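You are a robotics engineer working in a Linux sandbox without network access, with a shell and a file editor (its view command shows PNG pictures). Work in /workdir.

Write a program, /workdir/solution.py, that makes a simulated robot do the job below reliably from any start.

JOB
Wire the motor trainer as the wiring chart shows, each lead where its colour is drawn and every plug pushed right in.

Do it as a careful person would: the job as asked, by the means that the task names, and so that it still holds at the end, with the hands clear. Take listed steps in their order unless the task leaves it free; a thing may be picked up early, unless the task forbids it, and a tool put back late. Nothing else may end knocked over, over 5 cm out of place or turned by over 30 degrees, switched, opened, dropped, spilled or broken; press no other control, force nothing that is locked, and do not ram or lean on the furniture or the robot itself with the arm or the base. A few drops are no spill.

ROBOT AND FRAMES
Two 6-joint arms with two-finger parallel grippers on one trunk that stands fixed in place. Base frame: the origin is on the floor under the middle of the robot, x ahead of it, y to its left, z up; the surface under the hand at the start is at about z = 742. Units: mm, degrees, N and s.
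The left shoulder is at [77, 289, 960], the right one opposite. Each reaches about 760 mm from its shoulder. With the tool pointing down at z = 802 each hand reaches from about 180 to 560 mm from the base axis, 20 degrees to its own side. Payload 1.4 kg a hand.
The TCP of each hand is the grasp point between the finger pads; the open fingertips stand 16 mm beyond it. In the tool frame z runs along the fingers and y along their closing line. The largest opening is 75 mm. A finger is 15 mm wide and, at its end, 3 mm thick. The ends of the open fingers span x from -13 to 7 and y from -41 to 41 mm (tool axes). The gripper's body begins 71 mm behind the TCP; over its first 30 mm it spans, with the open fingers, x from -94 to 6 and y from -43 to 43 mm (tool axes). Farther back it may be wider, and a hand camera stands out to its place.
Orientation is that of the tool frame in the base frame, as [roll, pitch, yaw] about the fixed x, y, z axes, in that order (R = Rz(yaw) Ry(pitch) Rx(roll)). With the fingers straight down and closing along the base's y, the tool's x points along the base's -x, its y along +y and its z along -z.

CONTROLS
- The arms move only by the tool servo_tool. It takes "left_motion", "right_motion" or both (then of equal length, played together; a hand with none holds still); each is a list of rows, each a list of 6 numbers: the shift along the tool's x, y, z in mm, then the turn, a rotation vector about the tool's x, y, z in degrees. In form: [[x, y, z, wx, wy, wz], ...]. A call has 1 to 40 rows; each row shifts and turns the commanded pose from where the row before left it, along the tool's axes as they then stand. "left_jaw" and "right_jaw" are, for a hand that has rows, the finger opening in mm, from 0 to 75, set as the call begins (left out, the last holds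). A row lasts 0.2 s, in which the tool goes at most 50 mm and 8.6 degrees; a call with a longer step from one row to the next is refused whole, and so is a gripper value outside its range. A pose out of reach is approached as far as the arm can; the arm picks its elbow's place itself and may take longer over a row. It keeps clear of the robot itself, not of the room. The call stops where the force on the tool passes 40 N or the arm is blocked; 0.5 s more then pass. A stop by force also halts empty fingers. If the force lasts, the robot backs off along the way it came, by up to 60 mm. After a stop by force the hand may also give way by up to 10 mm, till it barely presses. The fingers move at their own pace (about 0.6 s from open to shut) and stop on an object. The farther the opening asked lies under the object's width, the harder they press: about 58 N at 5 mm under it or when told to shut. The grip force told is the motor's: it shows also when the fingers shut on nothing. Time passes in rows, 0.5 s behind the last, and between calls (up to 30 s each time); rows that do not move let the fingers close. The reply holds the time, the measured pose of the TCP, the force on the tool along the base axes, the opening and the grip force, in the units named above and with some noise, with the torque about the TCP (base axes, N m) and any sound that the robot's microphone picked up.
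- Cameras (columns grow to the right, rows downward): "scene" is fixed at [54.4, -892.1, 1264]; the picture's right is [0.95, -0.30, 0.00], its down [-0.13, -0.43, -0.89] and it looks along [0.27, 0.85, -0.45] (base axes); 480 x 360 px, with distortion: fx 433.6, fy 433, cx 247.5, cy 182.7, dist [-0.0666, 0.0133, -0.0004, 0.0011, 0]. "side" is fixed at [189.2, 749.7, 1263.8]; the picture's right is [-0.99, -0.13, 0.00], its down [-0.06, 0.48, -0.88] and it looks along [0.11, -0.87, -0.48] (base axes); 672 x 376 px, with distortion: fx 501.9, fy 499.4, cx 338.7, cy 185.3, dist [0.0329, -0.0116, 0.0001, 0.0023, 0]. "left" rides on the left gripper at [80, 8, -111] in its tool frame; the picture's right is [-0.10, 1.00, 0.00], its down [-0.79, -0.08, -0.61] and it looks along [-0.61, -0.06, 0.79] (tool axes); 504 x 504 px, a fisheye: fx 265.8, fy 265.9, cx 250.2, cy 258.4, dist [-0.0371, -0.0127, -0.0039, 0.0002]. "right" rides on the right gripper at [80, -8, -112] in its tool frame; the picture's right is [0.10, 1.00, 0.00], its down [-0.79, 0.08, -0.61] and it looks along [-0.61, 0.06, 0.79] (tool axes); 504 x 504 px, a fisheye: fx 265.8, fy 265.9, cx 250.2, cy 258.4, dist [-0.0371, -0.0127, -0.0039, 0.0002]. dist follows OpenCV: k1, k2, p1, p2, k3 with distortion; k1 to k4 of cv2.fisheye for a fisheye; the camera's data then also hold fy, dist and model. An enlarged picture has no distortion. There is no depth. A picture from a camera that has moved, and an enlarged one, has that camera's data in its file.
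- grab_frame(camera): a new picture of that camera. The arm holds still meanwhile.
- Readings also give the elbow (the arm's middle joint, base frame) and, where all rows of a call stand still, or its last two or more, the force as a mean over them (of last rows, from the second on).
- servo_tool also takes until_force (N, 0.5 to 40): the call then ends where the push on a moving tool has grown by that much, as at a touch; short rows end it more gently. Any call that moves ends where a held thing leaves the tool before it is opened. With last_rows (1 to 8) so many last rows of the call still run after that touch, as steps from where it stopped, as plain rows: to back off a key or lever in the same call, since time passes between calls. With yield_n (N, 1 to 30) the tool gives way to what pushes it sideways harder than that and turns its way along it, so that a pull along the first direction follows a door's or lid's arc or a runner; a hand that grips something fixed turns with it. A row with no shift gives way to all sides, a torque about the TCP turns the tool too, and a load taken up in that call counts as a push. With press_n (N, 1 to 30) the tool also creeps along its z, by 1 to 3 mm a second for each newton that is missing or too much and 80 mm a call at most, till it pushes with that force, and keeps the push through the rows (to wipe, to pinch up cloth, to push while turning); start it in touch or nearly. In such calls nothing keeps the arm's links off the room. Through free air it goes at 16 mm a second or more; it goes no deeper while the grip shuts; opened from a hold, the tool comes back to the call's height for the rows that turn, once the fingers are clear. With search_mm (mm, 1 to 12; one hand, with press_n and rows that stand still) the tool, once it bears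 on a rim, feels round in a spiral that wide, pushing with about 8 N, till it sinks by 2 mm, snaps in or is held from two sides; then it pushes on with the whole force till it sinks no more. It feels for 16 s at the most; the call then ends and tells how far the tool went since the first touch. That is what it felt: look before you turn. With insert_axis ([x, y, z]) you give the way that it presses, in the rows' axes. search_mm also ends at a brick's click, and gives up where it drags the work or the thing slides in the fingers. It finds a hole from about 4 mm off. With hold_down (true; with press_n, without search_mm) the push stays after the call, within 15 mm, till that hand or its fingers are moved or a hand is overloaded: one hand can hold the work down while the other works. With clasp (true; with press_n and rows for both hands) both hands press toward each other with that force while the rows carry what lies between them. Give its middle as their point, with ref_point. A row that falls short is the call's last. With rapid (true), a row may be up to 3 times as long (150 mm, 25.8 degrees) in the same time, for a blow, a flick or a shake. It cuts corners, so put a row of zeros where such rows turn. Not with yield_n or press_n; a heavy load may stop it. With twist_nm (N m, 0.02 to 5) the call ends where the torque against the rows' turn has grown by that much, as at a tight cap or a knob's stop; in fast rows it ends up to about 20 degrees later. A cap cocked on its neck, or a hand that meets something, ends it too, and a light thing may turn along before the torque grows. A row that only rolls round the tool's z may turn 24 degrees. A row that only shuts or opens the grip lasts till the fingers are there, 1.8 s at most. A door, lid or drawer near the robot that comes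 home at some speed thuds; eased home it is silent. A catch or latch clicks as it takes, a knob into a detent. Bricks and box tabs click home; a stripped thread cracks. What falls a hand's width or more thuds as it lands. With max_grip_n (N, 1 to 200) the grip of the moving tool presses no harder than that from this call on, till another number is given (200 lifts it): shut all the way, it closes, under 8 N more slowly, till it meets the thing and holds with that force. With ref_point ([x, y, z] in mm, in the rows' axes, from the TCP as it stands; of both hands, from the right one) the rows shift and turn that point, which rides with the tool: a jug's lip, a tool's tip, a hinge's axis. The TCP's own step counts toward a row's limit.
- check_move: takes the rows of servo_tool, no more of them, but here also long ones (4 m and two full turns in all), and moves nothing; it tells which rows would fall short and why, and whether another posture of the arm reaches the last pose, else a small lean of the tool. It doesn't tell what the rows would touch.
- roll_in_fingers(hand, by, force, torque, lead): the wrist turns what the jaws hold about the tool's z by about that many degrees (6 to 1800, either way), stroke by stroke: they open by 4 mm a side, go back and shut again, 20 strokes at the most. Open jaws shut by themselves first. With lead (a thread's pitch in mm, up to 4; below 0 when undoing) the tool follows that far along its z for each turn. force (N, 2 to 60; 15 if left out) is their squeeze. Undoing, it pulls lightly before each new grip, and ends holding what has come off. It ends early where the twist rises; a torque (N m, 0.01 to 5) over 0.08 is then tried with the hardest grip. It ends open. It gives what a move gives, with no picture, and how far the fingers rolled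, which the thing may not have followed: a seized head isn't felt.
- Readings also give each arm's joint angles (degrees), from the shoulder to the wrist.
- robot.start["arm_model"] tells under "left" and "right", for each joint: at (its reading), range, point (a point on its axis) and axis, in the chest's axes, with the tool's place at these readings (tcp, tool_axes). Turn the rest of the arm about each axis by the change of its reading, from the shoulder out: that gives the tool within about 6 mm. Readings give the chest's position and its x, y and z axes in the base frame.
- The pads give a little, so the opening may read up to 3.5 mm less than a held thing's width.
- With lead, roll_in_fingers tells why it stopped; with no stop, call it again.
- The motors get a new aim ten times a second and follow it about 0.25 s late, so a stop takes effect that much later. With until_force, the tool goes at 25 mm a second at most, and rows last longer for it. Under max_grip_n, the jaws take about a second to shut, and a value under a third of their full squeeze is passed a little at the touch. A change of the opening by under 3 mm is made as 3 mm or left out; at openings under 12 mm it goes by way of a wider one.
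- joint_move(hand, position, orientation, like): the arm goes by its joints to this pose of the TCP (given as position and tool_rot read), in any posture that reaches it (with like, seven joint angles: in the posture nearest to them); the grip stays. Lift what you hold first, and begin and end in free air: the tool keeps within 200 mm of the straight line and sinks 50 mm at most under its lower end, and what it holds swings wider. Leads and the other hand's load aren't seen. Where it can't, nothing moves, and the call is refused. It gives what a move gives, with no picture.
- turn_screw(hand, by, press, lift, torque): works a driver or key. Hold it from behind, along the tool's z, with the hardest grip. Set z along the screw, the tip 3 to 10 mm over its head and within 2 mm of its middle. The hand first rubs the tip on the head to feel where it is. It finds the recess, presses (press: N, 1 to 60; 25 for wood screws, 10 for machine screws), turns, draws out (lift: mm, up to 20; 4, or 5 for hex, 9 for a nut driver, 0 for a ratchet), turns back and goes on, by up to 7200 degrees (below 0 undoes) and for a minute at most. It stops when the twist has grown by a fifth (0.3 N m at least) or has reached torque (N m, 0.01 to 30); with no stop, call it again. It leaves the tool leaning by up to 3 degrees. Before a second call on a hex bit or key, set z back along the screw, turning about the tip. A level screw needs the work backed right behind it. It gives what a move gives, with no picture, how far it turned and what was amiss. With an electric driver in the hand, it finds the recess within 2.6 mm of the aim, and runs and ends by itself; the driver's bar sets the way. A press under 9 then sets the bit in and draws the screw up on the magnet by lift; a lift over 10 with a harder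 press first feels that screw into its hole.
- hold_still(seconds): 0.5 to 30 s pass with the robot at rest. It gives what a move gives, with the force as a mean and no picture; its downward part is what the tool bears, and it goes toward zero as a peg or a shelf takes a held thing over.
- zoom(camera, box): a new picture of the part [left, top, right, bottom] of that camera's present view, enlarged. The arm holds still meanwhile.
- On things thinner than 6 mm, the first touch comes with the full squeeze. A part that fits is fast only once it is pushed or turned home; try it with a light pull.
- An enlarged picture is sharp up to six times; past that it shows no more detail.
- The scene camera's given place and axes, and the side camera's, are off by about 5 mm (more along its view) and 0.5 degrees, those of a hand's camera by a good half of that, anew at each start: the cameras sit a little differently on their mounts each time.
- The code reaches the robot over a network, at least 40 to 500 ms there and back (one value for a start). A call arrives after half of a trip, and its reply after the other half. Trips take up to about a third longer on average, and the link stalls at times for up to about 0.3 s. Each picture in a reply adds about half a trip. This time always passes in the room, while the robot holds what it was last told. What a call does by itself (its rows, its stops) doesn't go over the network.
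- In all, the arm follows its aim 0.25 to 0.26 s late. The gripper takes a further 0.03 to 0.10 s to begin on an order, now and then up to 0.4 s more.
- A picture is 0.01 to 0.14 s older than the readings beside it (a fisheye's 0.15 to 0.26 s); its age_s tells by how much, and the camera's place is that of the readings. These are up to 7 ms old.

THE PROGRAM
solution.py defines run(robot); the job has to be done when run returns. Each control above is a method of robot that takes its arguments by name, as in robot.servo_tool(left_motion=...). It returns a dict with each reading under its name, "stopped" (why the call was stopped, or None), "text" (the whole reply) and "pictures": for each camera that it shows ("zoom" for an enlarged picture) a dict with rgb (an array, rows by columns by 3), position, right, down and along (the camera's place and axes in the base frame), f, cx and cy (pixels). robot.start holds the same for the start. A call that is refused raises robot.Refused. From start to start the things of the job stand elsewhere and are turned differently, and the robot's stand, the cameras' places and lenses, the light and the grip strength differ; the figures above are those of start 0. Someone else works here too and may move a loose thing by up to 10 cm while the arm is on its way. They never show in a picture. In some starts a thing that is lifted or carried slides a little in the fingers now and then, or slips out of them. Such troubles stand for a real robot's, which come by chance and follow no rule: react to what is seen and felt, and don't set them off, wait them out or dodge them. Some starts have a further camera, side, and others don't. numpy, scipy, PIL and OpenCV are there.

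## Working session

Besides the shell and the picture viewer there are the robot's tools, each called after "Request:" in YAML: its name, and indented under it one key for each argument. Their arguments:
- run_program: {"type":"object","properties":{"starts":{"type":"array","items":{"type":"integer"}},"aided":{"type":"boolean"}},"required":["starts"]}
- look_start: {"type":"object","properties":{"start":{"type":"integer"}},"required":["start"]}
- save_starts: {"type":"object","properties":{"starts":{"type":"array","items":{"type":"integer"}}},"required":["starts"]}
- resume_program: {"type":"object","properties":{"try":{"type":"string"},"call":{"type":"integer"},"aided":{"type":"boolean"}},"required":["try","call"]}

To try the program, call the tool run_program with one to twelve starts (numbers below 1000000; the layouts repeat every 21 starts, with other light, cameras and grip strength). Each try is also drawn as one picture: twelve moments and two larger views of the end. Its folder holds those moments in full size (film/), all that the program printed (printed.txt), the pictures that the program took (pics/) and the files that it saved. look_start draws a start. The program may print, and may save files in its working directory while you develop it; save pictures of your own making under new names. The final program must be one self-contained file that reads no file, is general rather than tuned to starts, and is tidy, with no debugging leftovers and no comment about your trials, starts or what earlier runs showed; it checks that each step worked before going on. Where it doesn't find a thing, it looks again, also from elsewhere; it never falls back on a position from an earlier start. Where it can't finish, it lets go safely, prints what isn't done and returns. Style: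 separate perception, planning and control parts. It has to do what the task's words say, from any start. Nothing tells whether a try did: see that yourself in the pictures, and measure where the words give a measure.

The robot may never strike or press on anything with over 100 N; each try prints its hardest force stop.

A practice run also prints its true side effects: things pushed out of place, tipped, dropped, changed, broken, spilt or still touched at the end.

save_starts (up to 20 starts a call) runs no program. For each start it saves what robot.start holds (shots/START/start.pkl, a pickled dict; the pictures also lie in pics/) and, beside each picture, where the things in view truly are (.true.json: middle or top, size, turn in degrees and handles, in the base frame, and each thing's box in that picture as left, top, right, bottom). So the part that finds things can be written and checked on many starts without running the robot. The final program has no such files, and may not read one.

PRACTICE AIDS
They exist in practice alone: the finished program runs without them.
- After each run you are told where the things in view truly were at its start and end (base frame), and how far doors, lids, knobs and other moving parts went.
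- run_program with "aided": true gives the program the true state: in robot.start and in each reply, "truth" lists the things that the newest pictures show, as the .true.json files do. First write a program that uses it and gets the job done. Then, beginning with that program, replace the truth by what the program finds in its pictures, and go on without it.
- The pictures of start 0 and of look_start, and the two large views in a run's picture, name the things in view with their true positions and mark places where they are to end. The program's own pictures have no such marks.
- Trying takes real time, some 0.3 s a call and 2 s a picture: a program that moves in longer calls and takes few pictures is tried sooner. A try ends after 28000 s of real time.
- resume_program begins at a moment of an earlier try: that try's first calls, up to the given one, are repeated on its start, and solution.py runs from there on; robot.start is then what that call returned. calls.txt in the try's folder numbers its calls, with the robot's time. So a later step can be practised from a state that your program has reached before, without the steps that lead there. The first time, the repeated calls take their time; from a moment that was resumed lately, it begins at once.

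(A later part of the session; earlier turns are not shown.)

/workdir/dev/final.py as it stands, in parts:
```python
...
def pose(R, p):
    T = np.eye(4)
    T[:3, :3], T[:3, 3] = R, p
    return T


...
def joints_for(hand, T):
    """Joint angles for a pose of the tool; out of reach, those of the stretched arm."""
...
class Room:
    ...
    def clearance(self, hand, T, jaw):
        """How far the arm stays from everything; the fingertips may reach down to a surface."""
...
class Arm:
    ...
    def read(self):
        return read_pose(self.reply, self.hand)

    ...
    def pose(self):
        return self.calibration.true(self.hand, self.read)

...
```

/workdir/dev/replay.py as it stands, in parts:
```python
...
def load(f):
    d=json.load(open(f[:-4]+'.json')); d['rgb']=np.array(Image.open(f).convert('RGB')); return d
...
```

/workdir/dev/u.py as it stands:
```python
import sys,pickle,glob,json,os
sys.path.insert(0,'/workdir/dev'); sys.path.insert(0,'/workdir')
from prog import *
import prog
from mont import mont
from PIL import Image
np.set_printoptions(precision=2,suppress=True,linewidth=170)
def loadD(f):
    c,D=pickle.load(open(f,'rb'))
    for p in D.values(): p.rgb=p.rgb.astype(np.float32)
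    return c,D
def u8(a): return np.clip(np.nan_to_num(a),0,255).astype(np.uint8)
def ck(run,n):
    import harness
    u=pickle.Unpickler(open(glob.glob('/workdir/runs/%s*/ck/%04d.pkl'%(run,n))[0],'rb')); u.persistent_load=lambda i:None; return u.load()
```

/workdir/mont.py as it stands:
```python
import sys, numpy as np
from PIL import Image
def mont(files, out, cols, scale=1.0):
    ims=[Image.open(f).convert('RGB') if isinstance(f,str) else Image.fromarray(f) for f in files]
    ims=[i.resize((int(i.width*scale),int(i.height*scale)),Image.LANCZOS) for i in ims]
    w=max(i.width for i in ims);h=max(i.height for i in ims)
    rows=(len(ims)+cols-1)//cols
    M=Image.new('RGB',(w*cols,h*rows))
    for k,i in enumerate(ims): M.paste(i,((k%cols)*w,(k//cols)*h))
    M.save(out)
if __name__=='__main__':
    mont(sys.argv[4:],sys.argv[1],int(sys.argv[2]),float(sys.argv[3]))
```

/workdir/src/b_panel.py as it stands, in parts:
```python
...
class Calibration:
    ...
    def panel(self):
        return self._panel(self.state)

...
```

```bash
cd /workdir; ./sm 026_start113 7; grep -A14 -m1 Traceback runs/026_start113/log.txt | cut -c1-200; ./lg 026_start113 25 53 | grep -vE "desc|ends| held|scan|pitches|frees" | head -30; cat src/d_plugs.py
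```

```text
## 026_start113 |red@25 <52 !! OpenCV(4.12.0) /io/opencv/modul> |red@57 <82 !! OpenCV(4.12.0) /io/opencv/modul> |red@87 <113 !! OpenCV(4.12.0) /io/opencv/modu> |red@118 h57 h57 h23 M M M M M M h22 M M M M M M <305 !! pin doesn't find its socket> |red@310 <324 !! plug isn't between fingers> |bla@326 <344 stop the force on the tool > <344 !! arm is held back> |bla@344 h34? h29? h29? M S1 |bla@404 TURN |bla@425 <487 !! plug isn't where it was seen> |bla@487 <522 stop the held thing left th> ... <522 END real 1048 cpu 69>
Traceback (most recent call last):
  File "/workdir/dev/prog.py", line 1904, in attempt
    step(*arguments)
    ~~~~^^^^^^^^^^^^
  File "/workdir/dev/prog.py", line 1822, in plug_in
    self.seat(hand, errand)
    ~~~~~~~~~^^^^^^^^^^^^^^
  File "/workdir/dev/prog.py", line 1848, in seat
    facing = hand.present(errand, missed)
  File "/workdir/dev/prog.py", line 1537, in present
    plug, sure = find_held_plug(pictures, errand.colour)
                 ~~~~~~~~~~~~~~^^^^^^^^^^^^^^^^^^^^^^^^^
  File "/workdir/dev/prog.py", line 887, in find_held_plug
    fit = fit_plug(pictures, plugs[best], colour, [3, 1, 3, 2, 0.2], rear=2, reaches=(0.8, 0.5, 0.4))
  File "/workdir/dev/prog.py", line 734, in fit_plug
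 25 mount [0.5 0.6 3.9] [-0. 0. 0. -0.]

Traceback (most recent call last):
 File "/workdir/dev/prog.py", line 1904, in attempt
 step(*arguments)
 ~~~~^^^^^^^^^^^^
 File "/workdir/dev/prog.py", line 1822, in plug_in
 self.seat(hand, errand)
 ~~~~~~~~~^^^^^^^^^^^^^^
 File "/workdir/dev/prog.py", line 1848, in seat
 facing = hand.present(errand, missed)
 File "/workdir/dev/prog.py", line 1537, in present
 plug, sure = find_held_plug(pictures, errand.colour)
 ~~~~~~~~~~~~~~^^^^^^^^^^^^^^^^^^^^^^^^^
 File "/workdir/dev/prog.py", line 887, in find_held_plug
 fit = fit_plug(pictures, plugs[best], colour, [3, 1, 3, 2, 0.2], rear=2, reaches=(0.8, 0.5, 0.4))


# ---------------------------------------------------------------------------------------------
# Perception: plugs. A plug's frame lies in the middle of its body, with z toward the pin's tip.
# ---------------------------------------------------------------------------------------------

TIP = np.array([0.0, 0.0, 31.0])
BODY_PROFILE = np.array([(15, 5.6), (14.5, 6.08), (-14, 6.08), (-15, 5.05)])  # z, radius
PIN_PROFILE = np.array([(31, 1.0), (30, 2.0), (15, 2.0)])
RING = np.array([heading(a) for a in np.arange(0, 360, 7.5)])

# Shares of red, green and blue once the grey sockets are balanced to neutral.
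PLUG_TINTS = {"red": (0.62, 0.20, 0.18), "black": (0.34, 0.335, 0.325), "yellow": (0.48, 0.40, 0.12),
              "green": (0.23, 0.50, 0.27), "blue": (0.18, 0.29, 0.53), "orange": (0.56, 0.305, 0.135)}
GREY_SOCKETS = [2, 3, 5, 7, 8, 9, 10, 11]


def socket_grey(picture, camera):
    """The colours that a picture shows on the grey sockets."""
    spots = np.array([SOCKETS[s] + 6 * heading(a) for s in GREY_SOCKETS for a in range(0, 360, 45)])
    pixels = picture.project(spots, camera)
    return sample(picture.rgb, pixels)[picture.shows(pixels) & clear_of_fingers(apply(inverse(camera), spots))]


def likeness(balanced, colour):
    """From 0 to 1, how much each pixel looks like a lead of that colour."""
    balanced = np.nan_to_num(balanced)
    light = balanced.sum(-1)
    off = norm(balanced / (light[..., None] + 0.01) - PLUG_TINTS[colour])
    if colour == "black":
        return np.clip((0.06 - off) / 0.025, 0, 1) * np.clip((1.9 - light) / 0.4, 0, 1)
    alike = np.clip((0.12 - off) / 0.06, 0, 1) * np.clip((light - 0.5) / 0.3, 0, 1)
    for other, tint in PLUG_TINTS.items():
        if other != colour:
            alike *= off < norm(balanced / (light[..., None] + 0.01) - tint) + 0.01
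    return alike


def lying_plug(centre, direction, pitch=0.0):
    return pose(rot_z(direction) @ rot_y(90 + pitch), centre)


def pitch_of(plug): return np.degrees(np.arcsin(-plug[2, 2]))  #dev
def plug_along(centre, axis):
    return lying_plug(centre, azimuth(axis), atan2(-axis[2], norm(axis[:2])))


def plug_templates():
    """For each direction of the pin, weights for maps of thick colour, colour and glint."""
    cells = plane_grid(34, 34, 1.0)
    for direction in np.arange(0, 360, 7.5):
        along, across = cells @ heading(direction), np.abs(cells @ heading(direction + 90))

        def zone(back, front, inner, outer):
            inside = (along >= back) & (along <= front) & (across >= inner) & (across <= outer)
            return np.float32(inside / inside.sum())

        body = zone(-15, 14, 0, 5) - 0.7 * zone(-14, 14, 10, 15) - 0.5 * zone(-32, -23, 0, 9)
        ends = 0.25 * zone(-28, -17, 0, 1.5) - 0.5 * zone(18, 29, 0, 7)
        yield direction, np.dstack([body, ends, 0.3 * zone(18, 28, 0, 1.5)]) / 1.2


PLUG_TEMPLATES = list(plug_templates())


def find_lying_plugs(picture, colour, around, reach, hidden):
    """Plugs that lie on the level of a point, best first, each with a score of up to about 1.

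    hidden lists the corners of convex things that are not to be searched.
    """
    grid = plane_grid(reach, reach, 1.0) + around
    pixels = picture.project(grid)
    usable = np.uint8(picture.shows(pixels) & clear_of_fingers(apply(inverse(picture.pose), grid)))
    eye = picture.pose[:3, 3]
    for corners in hidden:
        shadow = eye + (corners - eye) * ((around[2] - eye[2]) / np.minimum(corners[:, 2:] - eye[2], -20))
        cv2.fillConvexPoly(usable, cv2.convexHull(np.int32(shadow[:, :2] - around[:2] + reach)), 0)
    balanced = np.float32(np.nan_to_num(sample(picture.rgb, pixels)) / picture.neutral)
    alike = np.float32(likeness(cv2.GaussianBlur(balanced, (0, 0), 0.8), colour))
    disc = cv2.getStructuringElement(cv2.MORPH_ELLIPSE, (7, 7))
    thick = cv2.morphologyEx(cv2.blur(alike, (3, 3)), cv2.MORPH_OPEN, disc)
    light = balanced.min(-1)
    glint = np.clip((light - cv2.morphologyEx(light, cv2.MORPH_OPEN, np.ones((9, 9)))) / 0.25, 0, 1)
    maps = np.pad(np.dstack([thick, alike, glint]), ((34, 33), (34, 33), (0, 0)), "edge")
    middles = (cv2.blur(thick, (9, 9)) > 0.6) & (cv2.blur(thick, (31, 31)) < 0.72)
    middles &= cv2.erode(usable, disc, iterations=2) > 0
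    found = []
    for left, top, width, height, _ in cv2.connectedComponentsWithStats(np.uint8(middles))[2][1:]:
        patch = maps[top:top + height + 67, left:left + width + 67]
        scores = np.array([cv2.matchTemplate(patch, template, cv2.TM_CCORR) for _, template in PLUG_TEMPLATES])
        scores *= middles[top:top + height, left:left + width]
        places = grid[top:top + height, left:left + width]
        while scores.max() > 0.5:
            turn, row, column = np.unravel_index(scores.argmax(), scores.shape)
            found.append((float(scores.max()), lying_plug(places[row, column], PLUG_TEMPLATES[turn][0])))
            scores[:, norm(places - places[row, column]) < 22] = 0
    return sorted(found, key=lambda entry: -entry[0])


def outline(picture, plug, profile, spacing):
    """Points along the outline of a turned shape, in the plug's frame, and their normals."""
    points = (profile[:, None, 1:] * RING + profile[:, None, :1] * UP).reshape(-1, 3)
    pixels = picture.project(apply(plug, points))
    hull = cv2.convexHull(np.float32(pixels), returnPoints=False)[:, 0]
    hull = np.r_[hull, hull[0]]
    length = np.r_[0, np.cumsum(norm(np.diff(pixels[hull], axis=0)))]
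    at = np.arange(0, length[-1], spacing)
    edge = unit(np.diff(pixels[hull], axis=0))[np.searchsorted(length, at, "right") - 1]
    return (np.stack([np.interp(at, length, points[hull, i]) for i in range(3)], 1),
            edge[:, ::-1] * [1, -1], np.float32(pixels[hull]))


def plug_edges(picture, plug, colour, reach, rear):
    """Looks across a plug's expected outline, from its tip back to z = rear, for the true one."""
    scale = picture.focal[0] / norm(plug[:3, 3] - picture.pose[:3, 3])
    body, body_normals, hull = outline(picture, plug, BODY_PROFILE, 0.5 * scale)
    pin, pin_normals, _ = outline(picture, plug, PIN_PROFILE, 0.4 * scale)
    keep = body[:, 2] > rear
    shown = np.array([cv2.pointPolygonTest(hull, tuple(pixel), True) < -0.7 * scale
                      for pixel in picture.project(apply(plug, pin))])
    points, normals = np.r_[body[keep], pin[shown]], np.r_[body_normals[keep], pin_normals[shown]]
    on_body = np.arange(len(points)) < keep.sum()
    pixels, step = picture.project(apply(plug, points)), 0.5
    span, pad = max(2.0, reach * scale), max(6, round(1.4 * scale / step))
    across = step * np.arange(-round(span / step) - pad, round(span / step) + pad + 1)
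    smooth = cv2.GaussianBlur(picture.rgb, (0, 0), 1.0) / np.float32(picture.neutral)
    profile = np.nan_to_num(sample(smooth, pixels[:, None] + across[:, None] * normals[:, None]))

    def at(values, offset):
        return values[:, pad + offset:values.shape[1] - pad + offset]

    change = norm(at(profile, 2) - at(profile, -2)) / 0.08
    alike = likeness(profile, colour)
    leaves = np.clip(0.3 + at(alike, -pad) - at(alike, pad), 0, 1)
    strength = np.tanh(change) * np.where(on_body[:, None], leaves, 0.7 - 0.5 * at(alike, -pad))
    rows, last = np.arange(len(points)), change.shape[1] - 2
    near = np.exp(-0.5 * (across[pad:-pad] / span) ** 2)
    best = np.clip((strength * near * (1 + 0.2 * change)).argmax(1), 1, last)
    for _ in range(3):
        best = np.clip(best + np.argmax([change[rows, best + k] for k in (-1, 0, 1)], 0) - 1, 1, last)
    offset = across[pad + best] + step * peak_offset(change, best)
    return points, normals / scale, pixels + offset[:, None] * normals, strength[rows, best], on_body


@dataclass
class Fit:
    """A plug's fitted pose, the share of its outline that was found, and how unlikely it is."""
    plug: np.ndarray
    body: float
    surprise: float


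def fit_plug(pictures, expected, colour, spread, start=None, rear=-16.0, reaches=(2.5, 1.5, 0.8, 0.5, 0.4)):
    """Fits a plug's outline to pictures.

    spread says how far the plug may be from the expected pose: along x, y, z and about x, y.
    """
    x = np.zeros(5) if start is None else pose_step(inverse(expected) @ start)[:5]
    prior = 1 / np.square(spread)
    for reach in reaches:
        edges = [plug_edges(picture, expected @ step_pose(np.r_[x, 0]), colour, reach, rear)
                 for picture in pictures]

        def gaps(x):
            moved = expected @ step_pose(np.r_[x, 0])
            return np.concatenate([((picture.project(apply(moved, points)) - seen) * normals).sum(1)
                                   for picture, (points, normals, seen, _, _) in zip(pictures, edges)])

        weight, on_body = (np.concatenate([edge[i] for edge in edges]) for i in (3, 4))
        for _ in range(4):
            gap = gaps(x)
            trust = weight / (1 + (gap / (0.25 * reach)) ** 2) / (0.6 * reach) ** 2 / len(pictures)
            J = np.array([gaps(x + d) - gap for d in np.eye(5) * 0.01]).T / 0.01
            x = x - np.linalg.solve(J.T * trust @ J + np.diag(prior), J.T @ (trust * gap) + prior * x)
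    found = (np.abs(gaps(x)) < 0.25) & (weight > 0.2)
    plug = expected @ step_pose(np.r_[x, 0])
    show("fit", pictures, plug, edges, found)  #dev
    return Fit(plug, found[on_body].mean(), prior @ x ** 2)


def outline_contrast(picture, alike, plug, rear):
    """How much more a plug's body looks like its colour just inside its outline than outside."""
    scale = picture.focal[0] / norm(plug[:3, 3] - picture.pose[:3, 3])
    points, normals, _ = outline(picture, plug, BODY_PROFILE, scale)
    keep = points[:, 2] > rear
    pixels, step = picture.project(apply(plug, points[keep])), 1.2 * scale * normals[keep]
    return np.nan_to_num(sample(alike, pixels - step) - sample(alike, pixels + step)).mean()


def likeness_map(picture, colour):
    alike = likeness(cv2.GaussianBlur(picture.rgb, (0, 0), 1.0) / picture.neutral, colour)
    return cv2.GaussianBlur(np.float32(alike), (0, 0), 3.0)


def presence(picture, plug, colour):
    """How much of a plug's body shows its colour."""
    spots = [[x, y, z] for x, y in 2.5 * RING[::12, :2] for z in range(-10, 11, 4)]
    return likeness(sample(picture.rgb, picture.project(apply(plug, spots))) / picture.neutral, colour).mean()


def with_pin_first(picture, plug, colour):
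    """A plug's pose, reversed if the colour of the cable shows where the pin should be."""
    pixels = picture.project(apply(plug, np.outer([20, 23, 26, -20, -23, -26], UP)))
    alike = likeness(sample(picture.rgb, pixels) / picture.neutral, colour)
    return plug_along(plug[:3, 3], -plug[:3, 2]) if alike[:3].sum() > alike[3:].sum() + 1 else plug


def refine_lying_plug(picture, rough, colour):
    """Fits a plug found on a level to a close picture; its cable may hold its rear end up."""
    alike, fits = likeness_map(picture, colour), []
    rough = with_pin_first(picture, rough, colour)
    sight = rough[:3, 3] - picture.pose[:3, 3]
    for pitch in (0, 12, 24, 36):
        lift = max(15 * sin(pitch) + PLUG_RADIUS * cos(pitch), 30 * sin(pitch) + 2) - PLUG_RADIUS
        centre = rough[:3, 3] + sight * lift / sight[2]
        plugs = [lying_plug(centre, azimuth(rough[:3, 2]) + turn, pitch) @ pose(np.eye(3), [0, y, z])
                 for turn in (-16, -8, 0, 8, 16) for y in (-2, 0, 2) for z in (-3, 0, 3)]
        plug = max(plugs, key=lambda plug: outline_contrast(picture, alike, plug, -16))
        fits.append(fit_plug([picture], plug, colour, [1.5, 3, 3, 8, 4], reaches=(2, 1.2, 0.8, 0.5)))
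        fits[-1].surprise += pitch / 10
    note("    pitches", [(round(pitch_of(f.plug)), round(f.body, 2)) for f in fits])  #dev
    return max(fits, key=lambda fit: fit.body - fit.surprise / 50)


def refine_free_plug(picture, rough, colour):
    """Fits a plug of any height and slope, given about where it shows in a close picture."""
    alike, eye = likeness_map(picture, colour), picture.pose[:3, 3]
    sight = rough[:3, 3] - eye
    side = unit(np.cross(sight, rough[:3, 2]))
    flat = np.cross(side, unit(sight))

    def plug_at(lean, across, along, turn, depth):
        axis = (flat * cos(turn) + side * sin(turn)) * cos(lean) + unit(sight) * sin(lean)
        return plug_along(eye + (sight + across * side + along * flat) * np.exp(depth), axis)

    fits = []
    for lean in (-54, -36, -15, 15, 36, 54):
        x = np.zeros(4)
        for scale, step in itertools.product((1, 0.6, 0.3), np.diag([2, 3, 9, 0.08])):
            x = max((x + k * scale * step for k in range(-3, 4)),
                    key=lambda x: outline_contrast(picture, alike, plug_at(lean, *x), -16))
        plug = with_pin_first(picture, plug_at(lean, *x), colour)
        fits.append(fit_plug([picture], plug, colour, [15, 15, 8, 12, 12], reaches=(2, 1.2, 0.8, 0.5)))
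    note("    frees", [(round(f.plug[2, 3]), round(pitch_of(f.plug)), round(f.body, 2)) for f in fits])  #dev
    return max(fits, key=lambda fit: fit.body - fit.surprise / 200)


def join_views(pictures, fits, colour):
    """One fit to pictures from different sides, from a fit to each of them."""
    centres = [fit.plug[:3, 3] for fit in fits]
    rays = [unit(centre - picture.pose[:3, 3]) for centre, picture in zip(centres, pictures)]
    across = [1.01 * np.eye(3) - np.outer(ray, ray) for ray in rays]
    centre = np.linalg.solve(sum(across), sum(a @ centre for a, centre in zip(across, centres)))
    return max((fit_plug(pictures, plug_along(centre, fit.plug[:3, 2]), colour, [3, 3, 3, 15, 15],
                         reaches=(3, 2, 1.2, 0.8, 0.5)) for fit in fits), key=lambda fit: fit.body)


PINCH = np.array([2.0, 0.0, 12.0])  # where a plug's axis passes between the pads, in the tool frame
PINCH_BEHIND_MIDDLE = 8.0


def held_plug(swing, slide=0.0):
    """A plug's pose in the tool frame: swung from the fingers' line toward the camera."""
    R = rot_y(swing)
    return pose(R, PINCH + (PINCH_BEHIND_MIDDLE + slide) * R[:, 2])


def swing_of(plug):
    return atan2(plug[0, 2], plug[2, 2])


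def slide_of(plug):
    """How much farther out of the fingers than usual a held plug sits."""
    return -apply(inverse(plug), PINCH)[2] - PINCH_BEHIND_MIDDLE


def end_support(picture, plugs):
    """For each pose of a held plug, how clearly its tip and the rim of its rear face show."""
    smooth = cv2.GaussianBlur(picture.rgb, (0, 0), 1.2)
    rim = BODY_PROFILE[-1, 0] * UP + BODY_PROFILE[-1, 1] * RING[np.arange(-5, 6)]
    support = []
    for plug in plugs:
        pin, normals, _ = outline(picture, plug, PIN_PROFILE, 2.0)
        at_tip = pin[:, 2] > TIP[2] - 1.05
        pixels, normals = picture.project(apply(plug, pin[at_tip])), normals[at_tip]
        across, along = (norm(sample(smooth, pixels + 1.5 * d) - sample(smooth, pixels - 1.5 * d))
                         for d in (normals, normals[:, ::-1] * [1, -1]))
        pixels = picture.project(apply(plug, rim))
        bevel, face = (sample(smooth, pixels + [0, d]).sum(-1) for d in (-2, 2))
        support.append([np.tanh(np.maximum(across - along, 0) / 14).mean(),
                        np.tanh((bevel - face) / (bevel + 30) / 0.12).mean()])
    return np.nan_to_num(support)


def find_held_plug(pictures, colour):
    """The pose of a pin-down plug in the hand and how sure it is, from 0 to 1.

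    The pictures are posed in the tool frame. The body's front is found first; the swing about it
    is then told by the plug's two ends, as print or a cable can spoil either of them.
    """
    alike, fits = likeness_map(pictures[-1], colour), []
    for slide in (-9, -4, 1, 6):
        plugs = [shifted(held_plug(swing, slide), [0, y, 0]) for swing in range(-12, 64, 2) for y in (-1, 0, 1)]
        plug = max(plugs, key=lambda plug: outline_contrast(pictures[-1], alike, plug, 2))
        fits.append(fit_plug(pictures, held_plug(swing_of(plug)), colour, [3, 1.5, 3, 3, 15], plug, rear=2))
    fit = max(fits, key=lambda fit: fit.body - fit.surprise / 40)
    front = pose(np.eye(3), [PLUG_RADIUS, 0, BODY_PROFILE[1, 0]])
    for turns in (np.arange(-24, 24, 0.5), np.arange(-3, 3, 0.25)):
        plugs = [fit.plug @ front @ pose(rot_y(turn), np.zeros(3)) @ inverse(front) for turn in turns]
        support = np.max([end_support(picture, plugs) for picture in pictures], 0)
        score = cv2.GaussianBlur(support.sum(1), (1, 5), 1.0)[:, 0]
        best = score.argmax()
        note("    ends", swing_of(fit.plug), "tip", [(round(swing_of(plugs[i]), 1), round(support[i, k], 2)) for k in (0, 1) for i in [support[:, k].argmax()]], "best", swing_of(plugs[best]), support[best])  #dev
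        fit = fit_plug(pictures, plugs[best], colour, [3, 1, 3, 2, 0.2], rear=2, reaches=(0.8, 0.5, 0.4))
    note("    held", swing_of(fit.plug), apply(fit.plug, TIP), apply(inverse(fit.plug), PINCH), fit.body)  #dev
    return fit.plug, min(fit.body, support[best].sum() / 1.5)


HOME_TOLERANCE = 1.8  # of a plug's measured rise


def standing_plug(socket, rise=0.0):
    """A plug's pose in the panel frame, short of home by rise."""
    return pose(rot_x(180), SOCKETS[socket] + (TIP[2] - PIN_LENGTH + rise) * UP)


def measure_rise(picture, socket, colour):
    """How far a plug stands out of its socket, in a picture posed in the panel frame, or None."""
    alike = likeness_map(picture, colour)
    plug = max((standing_plug(socket, rise) for rise in np.arange(0, 14, 1.0)),
               key=lambda plug: outline_contrast(picture, alike, plug, -16))
    fit = fit_plug([picture], plug, colour, [0.2, 0.2, 3, 1, 1], reaches=(1.5, 0.8, 0.5))
    rise = fit.plug[2, 3] - standing_plug(socket)[2, 3]
    note("    rise", socket, colour, rise, fit.body, presence(picture, fit.plug, colour))  #dev
    return rise if fit.body > 0.4 and presence(picture, fit.plug, colour) > 0.4 else None
```

```bash
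cd /workdir; ls runs/026_start113/fits | grep -E "^d?00(5|8)" ; python3 - <<'E'
import sys; sys.path.insert(0,'dev')
from u import *
ims=[]
for n in (52,82,113):
    d=pickle.load(open('runs/026_start113/fits/d%04d_held.pkl'%n,'rb')); Image.fromarray(d['pic'].rgb).save('v/h%d.png'%n)
E
python3 mont.py v/a.png 3 0.7 v/h52.png v/h82.png v/h113.png; ./lg 026_start113 57 150 | grep -E "PIVOT|push|holds|grasp|shut"
```

```text
0052.pkl
0052_0.jpg
0052_1.jpg
0052_2.jpg
0052_3.jpg
0082.pkl
0082_0.jpg
0082_1.jpg
0082_2.jpg
0082_3.jpg
d0052_held.pkl
d0082_held.pkl
 60 grasp left [258.6 132.6 748.4] jaw 28.0 swing -45.58 cost 1.12 facing -90.39
 69 shut [-0.5 -1.4 -0.9] 11.4 52.9
 70 PIVOT -45.58 to 20 [-179.9 10. 41.1]
 74 push 1.5 lag -10.71 [-9.2 5.3 -16.9 -1. -2.5 0.2] [-1.5 1.9 0. ]
 75 push 0.0 lag -1.44 [-4.6 1.2 -13.7 -0. 0.5 -0.1] [1.5 -2.4 -1.1]
 76 push 0.0 lag -0.87 [-7.5 1.5 -12.1 -0.1 0.2 0. ] [0. -1.1 -0.6]
 77 push 0.0 lag -1.23 [-10.9 2. -9.4 0.1 0.4 0.1] [1.3 -0.6 -0.5]
 91 grasp left [221.4 131. 753.8] jaw 30.86 swing -42.53 cost 1.54 facing -113.59
 100 shut [-0.5 0. -2. ] 11.3 53.2
 101 PIVOT -42.53 to 20 [-179.9 -0. 41.1]
 105 push 1.5 lag -11.68 [-11. 5. -17.5 -0.9 -2.6 0.2] [0.5 -0.3 -1.1]
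 106 push 0.0 lag -1.33 [-5. 1.4 -13.8 -0.1 0.5 0.2] [1.2 -0.5 0.9]
 107 push 0.0 lag -0.74 [-8.2 0.8 -13. 0. 0.6 -0.2] [1.3 -0.9 -0.8]
 108 push 0.0 lag -0.71 [-10.8 0.7 -10. 0.3 0.8 -0.2] [0.1 -1. -0.6]
 122 grasp left [223.7 134.7 752.5] jaw 28.0 swing 57.45 cost 2.95 facing 82.47
 130 reshut 24.8
 132 shut [-1.4 -0.9 3.1] 11.2 53.2
 133 PIVOT 57.45 to 20 [-173.2 12.6 42.9]
 137 push 1.5 lag -6.36 [1.5 -1.9 -17.3 0.4 1.4 0.6] [-0.8 0.5 0.3]
 138 push 0.36 lag -3.36 [1.1 -2.6 -14.9 -0.1 -0.1 0.2] [0.5 -1.3 0.6]
 139 push 0.0 lag -0.82 [0.3 -2.1 -14.9 0.1 -0.5 0.2] [0.7 -1.6 -0.4]
 140 push 0.0 lag -1.06 [2.2 -1.9 -14.6 0. -0.5 0.1] [0.2 -0.9 -0.7]
 145 holds 56.61 for 18.3 facing -119.65 [6.1 2.1 -7.9] sure 0.8671689
 145 PIVOT 56.61 to 20 [-173.3 52.6 43.4]
 149 push 1.5 lag -6.83 [1.8 -2.6 -18.6 0.6 1.6 0.2] [-1.1 1.3 0.1]
 150 push 0.27 lag -2.4 [0.2 -1.9 -15.1 -0.1 -0.1 -0. ] [0.7 -1.6 -0.5]
```

View /workdir/v/a.png

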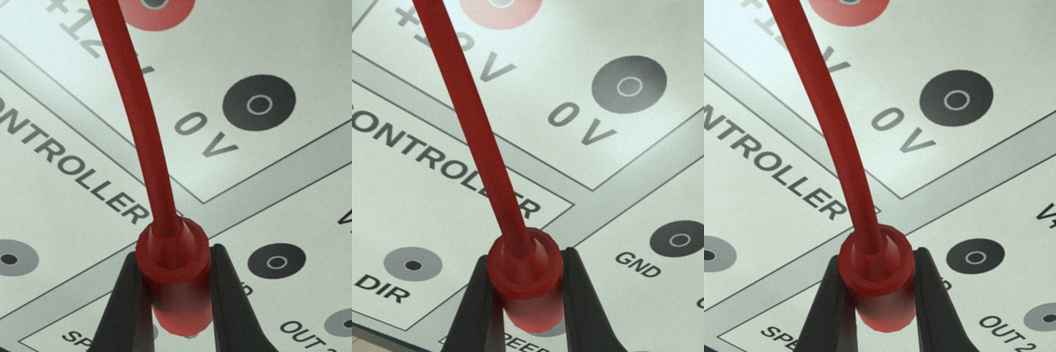

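```bash
cd /workdir; for s in 109 110 115; do ./sm 026_start$s 5; done; ./lg 026_start109 198 262 | grep -vE "desc|ends| held|scan|pitches|frees"
```

```text
## 026_start109 |red@25 h22 S0 |red@71 <74 !! there is no free way> |red@74 h37? h38? h31 M <130 stop the arm was blocked; t> S4!(8.97) S4 |bla@149 h10? h10 h10 S1 |bla@198 MOVED[-2.7 -5.6 -0.5] 18 h7 MOVED[-16.9 25.1 8. ] 1 h-10? h-32? <248 stop the force on the tool > <248 !! arm met something on its way> |bla@253 h2 h21 S6 |yel@331 h23 S2 |yel@375 h18 S8 |gre@418 h18? h18 S9 |gre@467 <470 !! green plug can't be reached> |gre@470 <473 !! green plug can't be reached> |gre@473 <476 !! green plug can't be reached> |gre@476 ... <541 END real 1281 cpu 76>
## 026_start110 |red@25 h16 S0 |red@69 h34 M M M <138 stop the arm was blocked; t> S4!(None) S4(None) |bla@157 h18 h19? S1(3.97) <213 stop the arm was blocked; t> S1! |bla@218 <224 !! plug isn't where it was seen> |bla@224 <236 !! plug isn't between fingers> |bla@238 h19 <266 stop the force on the tool > <266 !! arm met something on its way> |bla@271 h35 S6 |yel@319 TOW h21 M S2 |yel@373 h21 S8 |gre@415 h20 M S9 |gre@473 <480 !! arm is held back> |gre@480 <519 !! no loose green plug is in sigh> |gre@519 MOVED[-6.5 -5. -0.5] 6 ... <664 END real 1263 cpu 84>
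## 026_start115 |red@25 h19 S0 |red@69 <94 HEARD thud> h25 S4 |bla@112 h10? h10 S1 |bla@158 h10 S6 |yel@200 h24? h24? S2 |yel@246 h16 S8 |gre@287 h21 S9 |gre@330 h19 S3 |blu@374 MOVED[ 4.4 -1.4 -0.4] 11 MOVED[-5.2 1.6 0.6] 2 <387 !! there is no free way> |blu@387 <387 !! there is no free way> |blu@387 <387 !! there is no free way> |blu@387 <387 !! there is no free way> |blu@387 <387 !! there is no free way> |ora@387 ... <387 END real 898 cpu 37>
 198 rise 1 black -2.52 0.58 1.0
 198 SEATED black 1 snap True rise -2.52 True
 198 == plug black t=301 {0: 'red', 4: 'red', 1: 'black'}
 202 plugs black []
 208 FREE black [(([428., 96., 745.]), 162, 2, 0.72), (([424., 94., 749.]), 175, 30, 0.87), (([424., 97., 753.]), 161, 12, 0.67)]
 208 plugs black [(([424., 97., 753.]), 161, 12)]
 208 grasp left [423.9 97.4 752.8] jaw 30.81 swing 78.21 cost 5.48 facing -11.08
 211 hover [1.9 0. -0.7 -0.2 0.9 -0. ] 0.86 0.75
 215 down [-0.2 4.2 4.3] [-3.6 3.8 4.8]
 217 shut [7.5 0.6 -4.3] 11.2 60.4
 218 == picked black t=332 {0: 'red', 4: 'red', 1: 'black'}
 218 PIVOT 78.21 to 20 [-173.2 -7.4 42.9]
 221 loose 11.9 7.0
 222 push 1.5 lag -4.82 [10.4 11.7 11.2 -2.6 -0.4 2.2] [-0.5 1.8 -2.1]
 223 push 0.63 lag -5.65 [10.3 13.2 15. -2.7 -2. 3.9] [0.9 -3.3 -3.9]
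 224 push 0.0 lag -8.44 [10.8 15.8 18.8 -3.2 -2.5 5.8] [1.2 -7.7 -5.3]
 225 push 0.0 lag -8.11 [7.6 15.6 21.1 -3. -4.2 8.9] [2.3 -7.5 -5.5]
 229 MOVED [-2.7 -5.6 -0.5] 18
 230 holds 6.88 for 15.0 facing -64.4 [0.2 0.3 -6.2] sure 1.0
 230 PIVOT 6.88 to 20 [-179.4 -20. 39.4]
 233 loose 11.9 5.3
 234 push 1.5 lag 13.99 [17. 4.6 -1.5 -1.8 3.9 -1.2] [0.9 2.8 -0.4]
 235 push 4.02 lag 12.26 [15.1 4.5 -1.1 -1.6 3.6 -1.1] [2.3 4.7 -0.8]
 236 push 6.23 lag -8.64 [-3.8 5.1 8.6 -1.1 0.4 1.5] [1. 0.6 -3.2]
 237 push 4.5 lag -8.15 [-3.2 5.2 8.5 -1.1 0.5 1.6] [3.5 -1.7 -3.6]
 238 push 3.03 lag -6.02 [-0.8 4.8 8.1 -1.1 0.7 1.6] [6. -2.2 -3.7]
 239 push 1.95 lag -2.22 [3.4 4.1 7.2 -0.9 1.5 1.1] [-0.6 0.4 -2.4]
 243 MOVED [-16.9 25.1 8. ] 1
 244 holds -9.6 for 23.56 facing -65.04 [6.6 -2. -7.7] sure 0.4
 247 holds -32.14 for 23.56 facing -34.64 [-2.7 -0.7 -6.6] sure 0.25
 247 PIVOT -45.0 to 20 [-179.4 -20. 39.4]
 248 STOP left stopped in row 10 (left hand): the force on the tool changed by as much as was asked; the commanded pose now lies on the row's line, as far along as the tool got [-1.1 0.6 1.5
 248 SETBACK the arm met something on its way
 253 == plug black t=398 {0: 'red', 4: 'red', 1: 'black'}
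 258 plugs black []
```

```bash
cd /workdir; ./lg 026_start115 374 390 | grep -vE "desc|ends| held|scan|pitches|frees" | head -20; ./lg 026_start115 69 112 | grep -vE "desc|ends| held|scan|pitches|frees" | head -24; grep -E " (track|fix|chi) " runs/026_start115/log.txt | awk '$1>=366' | head; sed -n '/^class Calibration/,$p' src/b_panel.py
```

```text
 374 rise 3 green -0.91 0.8 1.0
 374 SEATED green 3 snap True rise -0.91 True
 374 == plug blue t=577 {0: 'red', 4: 'red', 1: 'black', 6: 'black', 2: 'yellow', 8: 'yellow', 9: 'green', 3: 'green'}
 374 tight route -1.49 9.0
 374 tight route 0.24 9.0
 376 plugs blue []
 376 tight route 0.04 9.0
 379 plugs blue []
 382 plugs blue []
 382 tight route 3.97 9.0
 385 MOVED [4.4 -1.4 -0.4] 11
 385 plugs blue []
 387 MOVED [-5.2 1.6 0.6] 2
 387 plugs blue []
 387 tight route -18.13 9.0
 387 tight route -13.18 9.0
 387 tight route -18.13 9.0
 387 SETBACK there is no free way
 387 == plug blue t=594 {0: 'red', 4: 'red', 1: 'black', 6: 'black', 2: 'yellow', 8: 'yellow', 9: 'green', 3: 'green'}
 387 tight route -18.13 9.0
 69 rise 0 red 0.17 0.77 0.93
 69 SEATED red 0 snap True rise 0.17 True
 69 == plug red t=112 {0: 'red'}
 72 plugs red [(([311., 255., 750.]), 180, -1)]
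 72 grasp left [311.1 255.1 750. ] jaw 30.87 swing 67.28 cost 4.38 facing 7.34
 72 tight route 4.37 9.0
 75 hover [-2. 1.2 0.5 0.5 0.9 -0. ] 0.98 1.0
 79 down [-1.4 -0.1 0.2] [-1.1 0.5 2.4]
 81 shut [-3. -1.3 -0.1] 11.3 48.4
 82 == picked red t=134 {0: 'red'}
 82 PIVOT 67.28 to 20 [-173.2 -7.4 42.9]
 85 loose 12.0 6.2
 86 push 1.5 lag 6.53 [-5.2 2.9 3.7 -0.8 -1.4 0. ] [-0.6 3.8 -0.1]
 87 push 2.68 lag 4.84 [-3.8 2.5 2.8 -0.8 -1.1 0.3] [1. 2.4 0.6]
 88 push 3.55 lag 2.04 [-1.6 3.2 1.4 -0.8 -0.2 0.8] [1.4 3.1 0.5]
 89 push 3.91 lag -2.82 [2.6 4.8 -0.9 -1.2 0.3 0.9] [0.3 2. 0.7]
 90 push 3.41 lag -9.46 [8.9 6.2 -2.3 -1.2 1.8 0.8] [1. 1.4 0.2]
 91 push 1.7 lag -4.79 [4.7 6.3 0.1 -1.2 0.6 0.2] [-1. 0.4 0.1]
 94 HEARD thud
 96 holds 24.8 for 15.0 facing -137.21 [9.4 0.3 -6.2] sure 0.85
 96 == present red 4 t=160 {0: 'red'}
 98 line 0 [0.9 2.1 0.5 -0.1 0.1 0.2]
 104 tip [0.4 -0.1 -4.9] [-2. 0.4 3.8] None
 105 tip [1. -0.1 -12.1] [0.1 0.2 10.4] None
 373   track 425 374 360 497 9
 373   fix right [-1.3 -0.8 -2.3  0.1 -0.  -0.1] [0.7 0.7 0.7 0.2 0.2 0.2]
 373      chi 11.51 [335.8  30.5   0.9]
 376   track 462 377 362 541 8
 376   fix right [ 1.   0.7 -0.9 -0.1 -0.   0.2] [0.7 0.7 0.7 0.2 0.2 0.2]
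 376      chi 5.3 [335.8  30.6   0.9]
 379   track 485 424 417 561 11
 379   fix right [-0.5 -0.1  0.8 -0.2 -0.1  0.1] [0.7 0.7 0.7 0.2 0.2 0.2]
 379      chi 3.48 [335.8  30.6   0.9]
 382   track 427 371 353 478 9
class Calibration:
    """Estimates where the panel lies and how the hands truly stand, from views of the panel.

    Each arm has offsets of its joints, a sag of four joints under its weight, and offsets of
    its tool and its shoulder. A Kalman filter follows these and the panel's place and turn.
    """

    ARM_MEAN = np.r_[np.zeros(6), 0.07, 0.02, 0.45, 0.8, np.zeros(12)]
    ARM_SPREAD = np.r_[[2] * 6, 0.04, 0.06, 0.2, 0.35, [4] * 3, [0.7] * 3, [4] * 3, [0.7] * 3]
    LINK_WEIGHTS = np.array([1.3, 1.0, 0.7, 0.9]) * 9.81e-3
    PANEL_SHIFT = np.array([60.0, 60.0, 15.0])  # how far the loose trainer may be moved
    MODEL_NOISE = np.diag([0.7] * 3 + [0.15] * 3) ** 2

    def __init__(self, start):
        self.read_mount = {hand: inverse(read_pose(start, hand)) @ Picture(start["pictures"][hand]).read
                           for hand in HANDS}
        self.mount = dict(self.read_mount)
        self.state = np.r_[self.ARM_MEAN, self.ARM_MEAN, 420.0, 0.0, 0.0]
        self.covariance = np.diag(np.r_[self.ARM_SPREAD, self.ARM_SPREAD, 200, 200, 20] ** 2)

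    @staticmethod
    def _panel(state):
        return pose(rot_z(state[-1] - 90), [state[-3], state[-2], PANEL_Z])

    @property
    def panel(self):
        return self._panel(self.state)

    def _true(self, hand, read, state):
        size = len(self.ARM_MEAN)
        errors = state[:size] if hand == "left" else state[size:2 * size]
        q = joints_for(hand, read)
        tool, points, axes = chain(hand, q)
        middles = np.array([points[1:3].mean(0), points[2:4].mean(0), points[4],
                            points[4] + 70 * tool[:3, 2]])
        bend = errors[:6].copy()
        for j in range(1, 5):
            lever = self.LINK_WEIGHTS[j - 1:] @ (middles[j - 1:] - points[j])
            bend[j] += errors[5 + j] * (lever[0] * axes[j, 1] - lever[1] * axes[j, 0])
        base = pose(np.eye(3), points[0])
        return (base @ step_pose(errors[16:]) @ inverse(base) @ forward(hand, q + bend)
                @ inverse(tool) @ read @ step_pose(errors[10:16]))

    def true(self, hand, read):
        """Where the tool truly is at a read pose."""
        return self._true(hand, read, self.state)

    def reading_for(self, hand, true):
        """What has to be read for the tool to be at a true pose."""
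        read = true
        for _ in range(4):
            read = read @ inverse(self.true(hand, read)) @ true
        return read

    def move_mount(self, hand, mount):
        """Adopts a camera's measured place on its hand; the tool's offset moves the other way."""
        first = 10 if hand == "left" else 10 + len(self.ARM_MEAN)
        self.state[first:first + 3] -= mount[:3, 3] - self.mount[hand][:3, 3]
        self.mount[hand] = mount

    def camera(self, hand, picture):
        return self.true(hand, picture.read @ inverse(self.read_mount[hand])) @ self.mount[hand]

    def update(self, hand, picture, over_panel, spread):
        """Takes in a camera's pose over the panel, unless not even a moved trainer explains it."""
        read = picture.read @ inverse(self.read_mount[hand])
        mount = self.mount[hand]
        seen = over_panel @ inverse(mount)
        R = mount[:3, :3]
        carry = np.block([[R, np.radians(np.cross(mount[:3, 3], R.T).T)], [np.zeros((3, 3)), R]])
        noise = self.MODEL_NOISE + carry @ spread @ carry.T

        def miss(state):
            return pose_step(inverse(self._panel(state) @ seen) @ self._true(hand, read, state))

        def corrected(covariance):
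            state = self.state
            for _ in range(3):
                now = miss(state)
                H = np.array([miss(state + d) - now for d in np.eye(len(state)) * 0.01]).T / 0.01
                surprise = -now - H @ (self.state - state)
                weight = np.linalg.inv(H @ covariance @ H.T + noise)
                gain = covariance @ H.T @ weight
                state = self.state + gain @ surprise
            return surprise @ weight @ surprise, state, covariance - gain @ H @ covariance

        note("  fix", hand, miss(self.state), np.sqrt(np.diag(noise)))  #dev
        doubt, state, covariance = corrected(self.covariance)
        note("     chi", doubt, state[-3:])  #dev
        if doubt > 40:
            if_moved = corrected(self.covariance + np.diag(np.r_[np.zeros(len(state) - 3), self.PANEL_SHIFT] ** 2))
            if if_moved[0] < doubt / 4:
                doubt, state, covariance = if_moved
                note("MOVED", state[-3:] - self.state[-3:], round(doubt))  #dev
        if doubt < 150:
            self.state, self.covariance = state, covariance
        return doubt < 150
```

```bash
cd /workdir; grep -E " (track|fix|chi) " runs/026_start115/log.txt | awk '$1>=382' | head -8; ./lg 026_start115 374 387 | grep -E "scan blue|frees|FREE" | head; python3 - <<'E'
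import sys; sys.path.insert(0,'dev')
from u import *
j=ck('026_start115',387); h=j.hands['right']; print(h.pose, joints_for('right',h.read), h.read[:3,3], h.command[:3,3], j.room.clearance('right',h.pose,75), j.room.chart[:3,3], j.calibration.panel[:3,3]); print(j.hands['left'].pose[:3,3])
E
ls runs/026_start115/pics | tail -8; cat runs/026_start115/printed.txt | tail -3
```

```text
 382   track 427 371 353 478 9
 382   fix right [-1.2 -0.3  0.4  0.  -0.  -0.1] [0.7 0.7 0.7 0.2 0.2 0.2]
 382      chi 3.28 [335.8  30.6   0.9]
 385   track 400 322 266 365 8
 385   fix right [ 3.5 -2.9 -0.8  0.2  0.5  0.5] [0.7 0.7 0.7 0.2 0.2 0.2]
 385      chi 54.88 [335.6  30.5   0.8]
 387   track 395 352 343 450 10
 387   fix right [-6.   0.5  1.2 -0.3  0.  -0.5] [0.7 0.7 0.7 0.2 0.2 0.2]
 376 scan blue 748.0 []
 376 scan blue 800.0 []
 376 scan blue 847.0 []
 379 scan blue 748.0 []
 379 scan blue 800.0 []
 379 scan blue 847.0 []
 382 scan blue 748.0 []
 382 scan blue 800.0 []
 382 scan blue 847.0 []
 385 scan blue 748.0 []
[[  0.9  -0.2  -0.3 257.5]
 [ -0.2  -1.   -0.  111.4]
 [ -0.3   0.1  -0.9 871.9]
 [  0.    0.    0.    1. ]] [  61.2   53.3   50.7   87.1   71.1 -110.2] [264.4 102.9 873.8] [437.9 -89.7 934.6] 16.96075249679185 [542.1   4.1 925.2] [335.   30.8 792. ]
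[271.  420.3 999.1]
425_right.json
425_right.png
428_right.json
428_right.png
431_right.json
431_right.png
433_right.json
433_right.png
```

View /workdir/runs/026_start115/film.png

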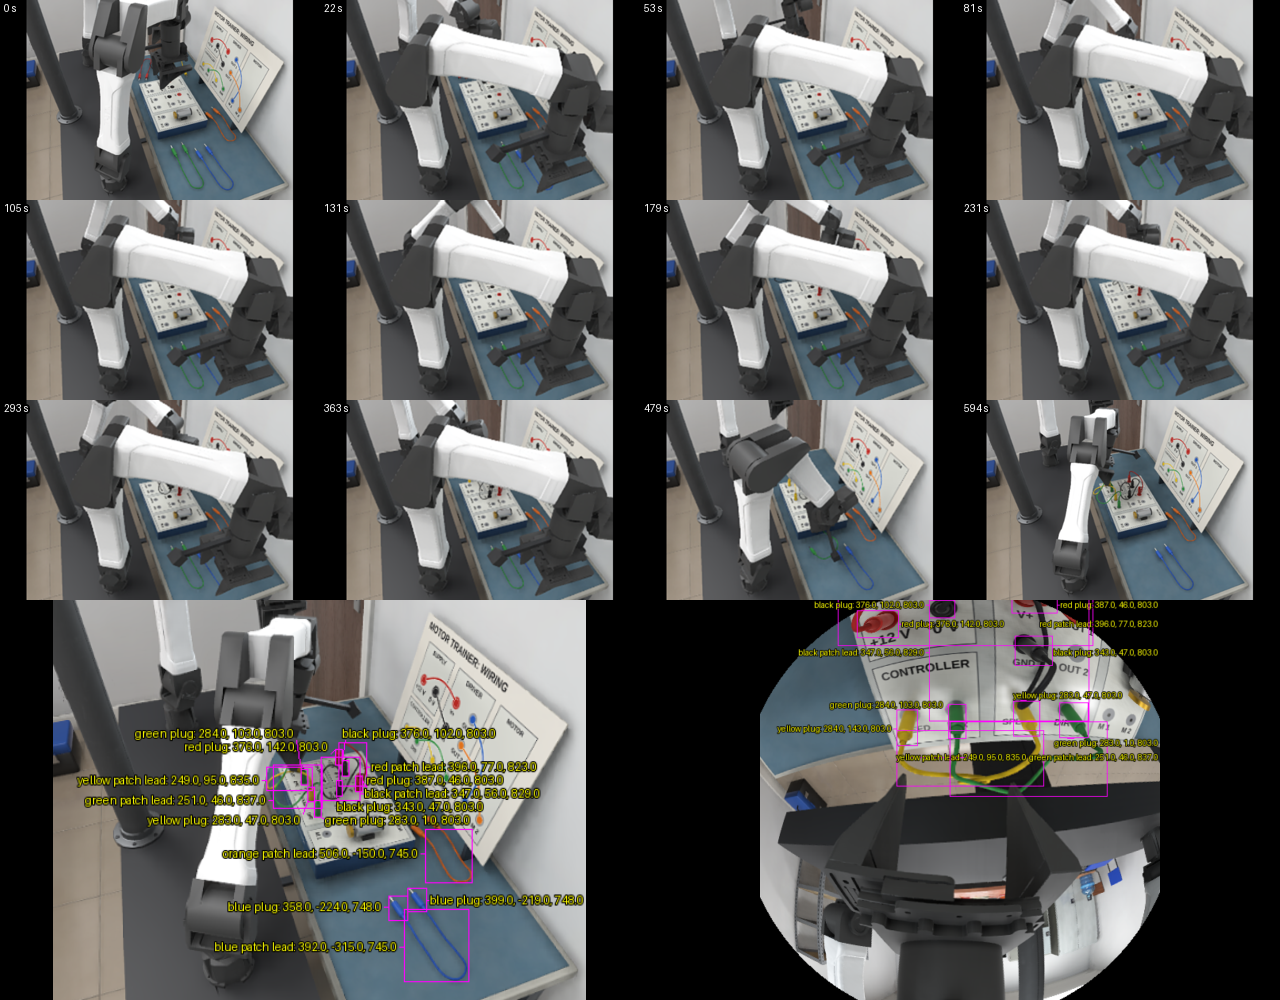

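```bash
cd /workdir; ./lg 026_start112 264 296 | grep -vE "desc|ends| held|scan|pitches|frees"; ./lg 026_start118 560 582 | grep -vE "desc|ends| held|scan|pitches|frees"; python3 mont.py v/a.png 3 0.7 runs/026_start112/fits/0270_0.jpg runs/026_start112/fits/027[5-8]_0.jpg runs/026_start118/fits/056[5-9]_0.jpg runs/026_start110/fits/0224_0.jpg runs/026_start110/fits/0230_0.jpg runs/026_start118/fits/034[4-7]_0.jpg 2>&1 | tail -1
```

```text
 264 rise 2 yellow 0.62 0.82 0.99
 264 SEATED yellow 2 snap True rise 0.62 True
 264 == plug yellow t=461 {0: 'red', 4: 'red', 1: 'black', 6: 'black', 2: 'yellow'}
 267 plugs yellow [(([437., 223., 757.]), 0, 18)]
 267 grasp left [437.4 223. 757.5] jaw 28.0 swing -42.11 cost 1.0 facing -0.27
 270 hover [-1.3 -0.2 0.2 -0.5 -1.7 -0. ] 0.08 0.0
 270 SETBACK the plug isn't where it was seen
 270 == plug yellow t=471 {0: 'red', 4: 'red', 1: 'black', 6: 'black', 2: 'yellow'}
 273 plugs yellow [(([437., 221., 756.]), 1, 17)]
 273 grasp left [437.4 220.8 756. ] jaw 30.74 swing -30.72 cost 2.64 facing 8.0
 276 hover [3.5 -0.5 -0. 0.5 -1.6 -0. ] 0.92 0.91
 280 down [-1. -0. -1.7] [1.4 0.3 -0.2]
 282 shut [-0.4 0.8 -2. ] 10.8 47.6
 283 == picked yellow t=493 {0: 'red', 4: 'red', 1: 'black', 6: 'black', 2: 'yellow'}
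 283 PIVOT -30.72 to 20 [-179.9 -10. 41.1]
 286 loose 11.5 5.9
 287 push 1.5 lag -1.81 [-2.1 1.3 -1.3 -0.4 -0.3 0. ] [-0.8 1.9 -0.5]
 288 push 1.17 lag -1.92 [-1.9 1.1 0.7 -0.3 0.5 0.5] [1.2 0.2 -1. ]
 289 push 0.83 lag 1.31 [1.2 0.5 -0. 0. 1.4 0. ] [2. 0.1 -1. ]
 290 push 1.06 lag 4.15 [3.6 0. -1.7 -0.1 1.9 -0.5] [0.6 1.4 0.6]
 291 push 1.81 lag -5.22 [-5.2 0.5 1.8 0.2 -1.2 0.6] [-3. 0.4 0.3]
 293 SETBACK the plug isn't between the fingers
 296 == plug yellow t=516 {0: 'red', 4: 'red', 1: 'black', 6: 'black', 2: 'yellow'}
 560 rise 11 orange 0.62 0.84 0.94
 560 SEATED orange 11 snap True rise 0.62 True
 560 == plug orange t=976 {0: 'red', 4: 'red', 1: 'black', 6: 'black', 2: 'yellow', 8: 'yellow', 9: 'green', 3: 'green', 10: 'blue', 5: 'blue', 11: 'orange'}
 563 plugs orange [(([431., -217., 758.]), -27, 20)]
 563 grasp right [431.3 -217.4 757.5] jaw 28.0 swing -39.71 cost 1.0 facing -27.0
 566 hover [3.9 -0.5 0. -0.2 -4.7 -0. ] 0.91 0.96
 570 down [-0.2 -1.5 0.8] [-2.9 -3.1 1.3]
 572 shut [0.8 0. -1. ] 10.1 54.4
 573 == picked orange t=997 {0: 'red', 4: 'red', 1: 'black', 6: 'black', 2: 'yellow', 8: 'yellow', 9: 'green', 3: 'green', 10: 'blue', 5: 'blue', 11: 'orange'}
 573 PIVOT -39.71 to 20 [179.9 0. 41.1]
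 576 loose 11.0 8.7
 577 push 1.5 lag -0.18 [0.1 2.9 8.1 -1.7 0.2 -0.5] [-0.9 -0.6 -0.2]
 578 push 1.47 lag -0.36 [2.1 4.1 9.1 -2.4 0.5 0.2] [0.4 1.2 -1.1]
 579 push 1.4 lag -1.08 [2.5 4.1 6.6 -2.4 0.4 0.3] [-1.9 0.8 -0.2]
 579 SETBACK the plug isn't between the fingers
 582 == plug orange t=1015 {0: 'red', 4: 'red', 1: 'black', 6: 'black', 2: 'yellow', 8: 'yellow', 9: 'green', 3: 'green', 10: 'blue', 5: 'blue', 11: 'orange'}
```

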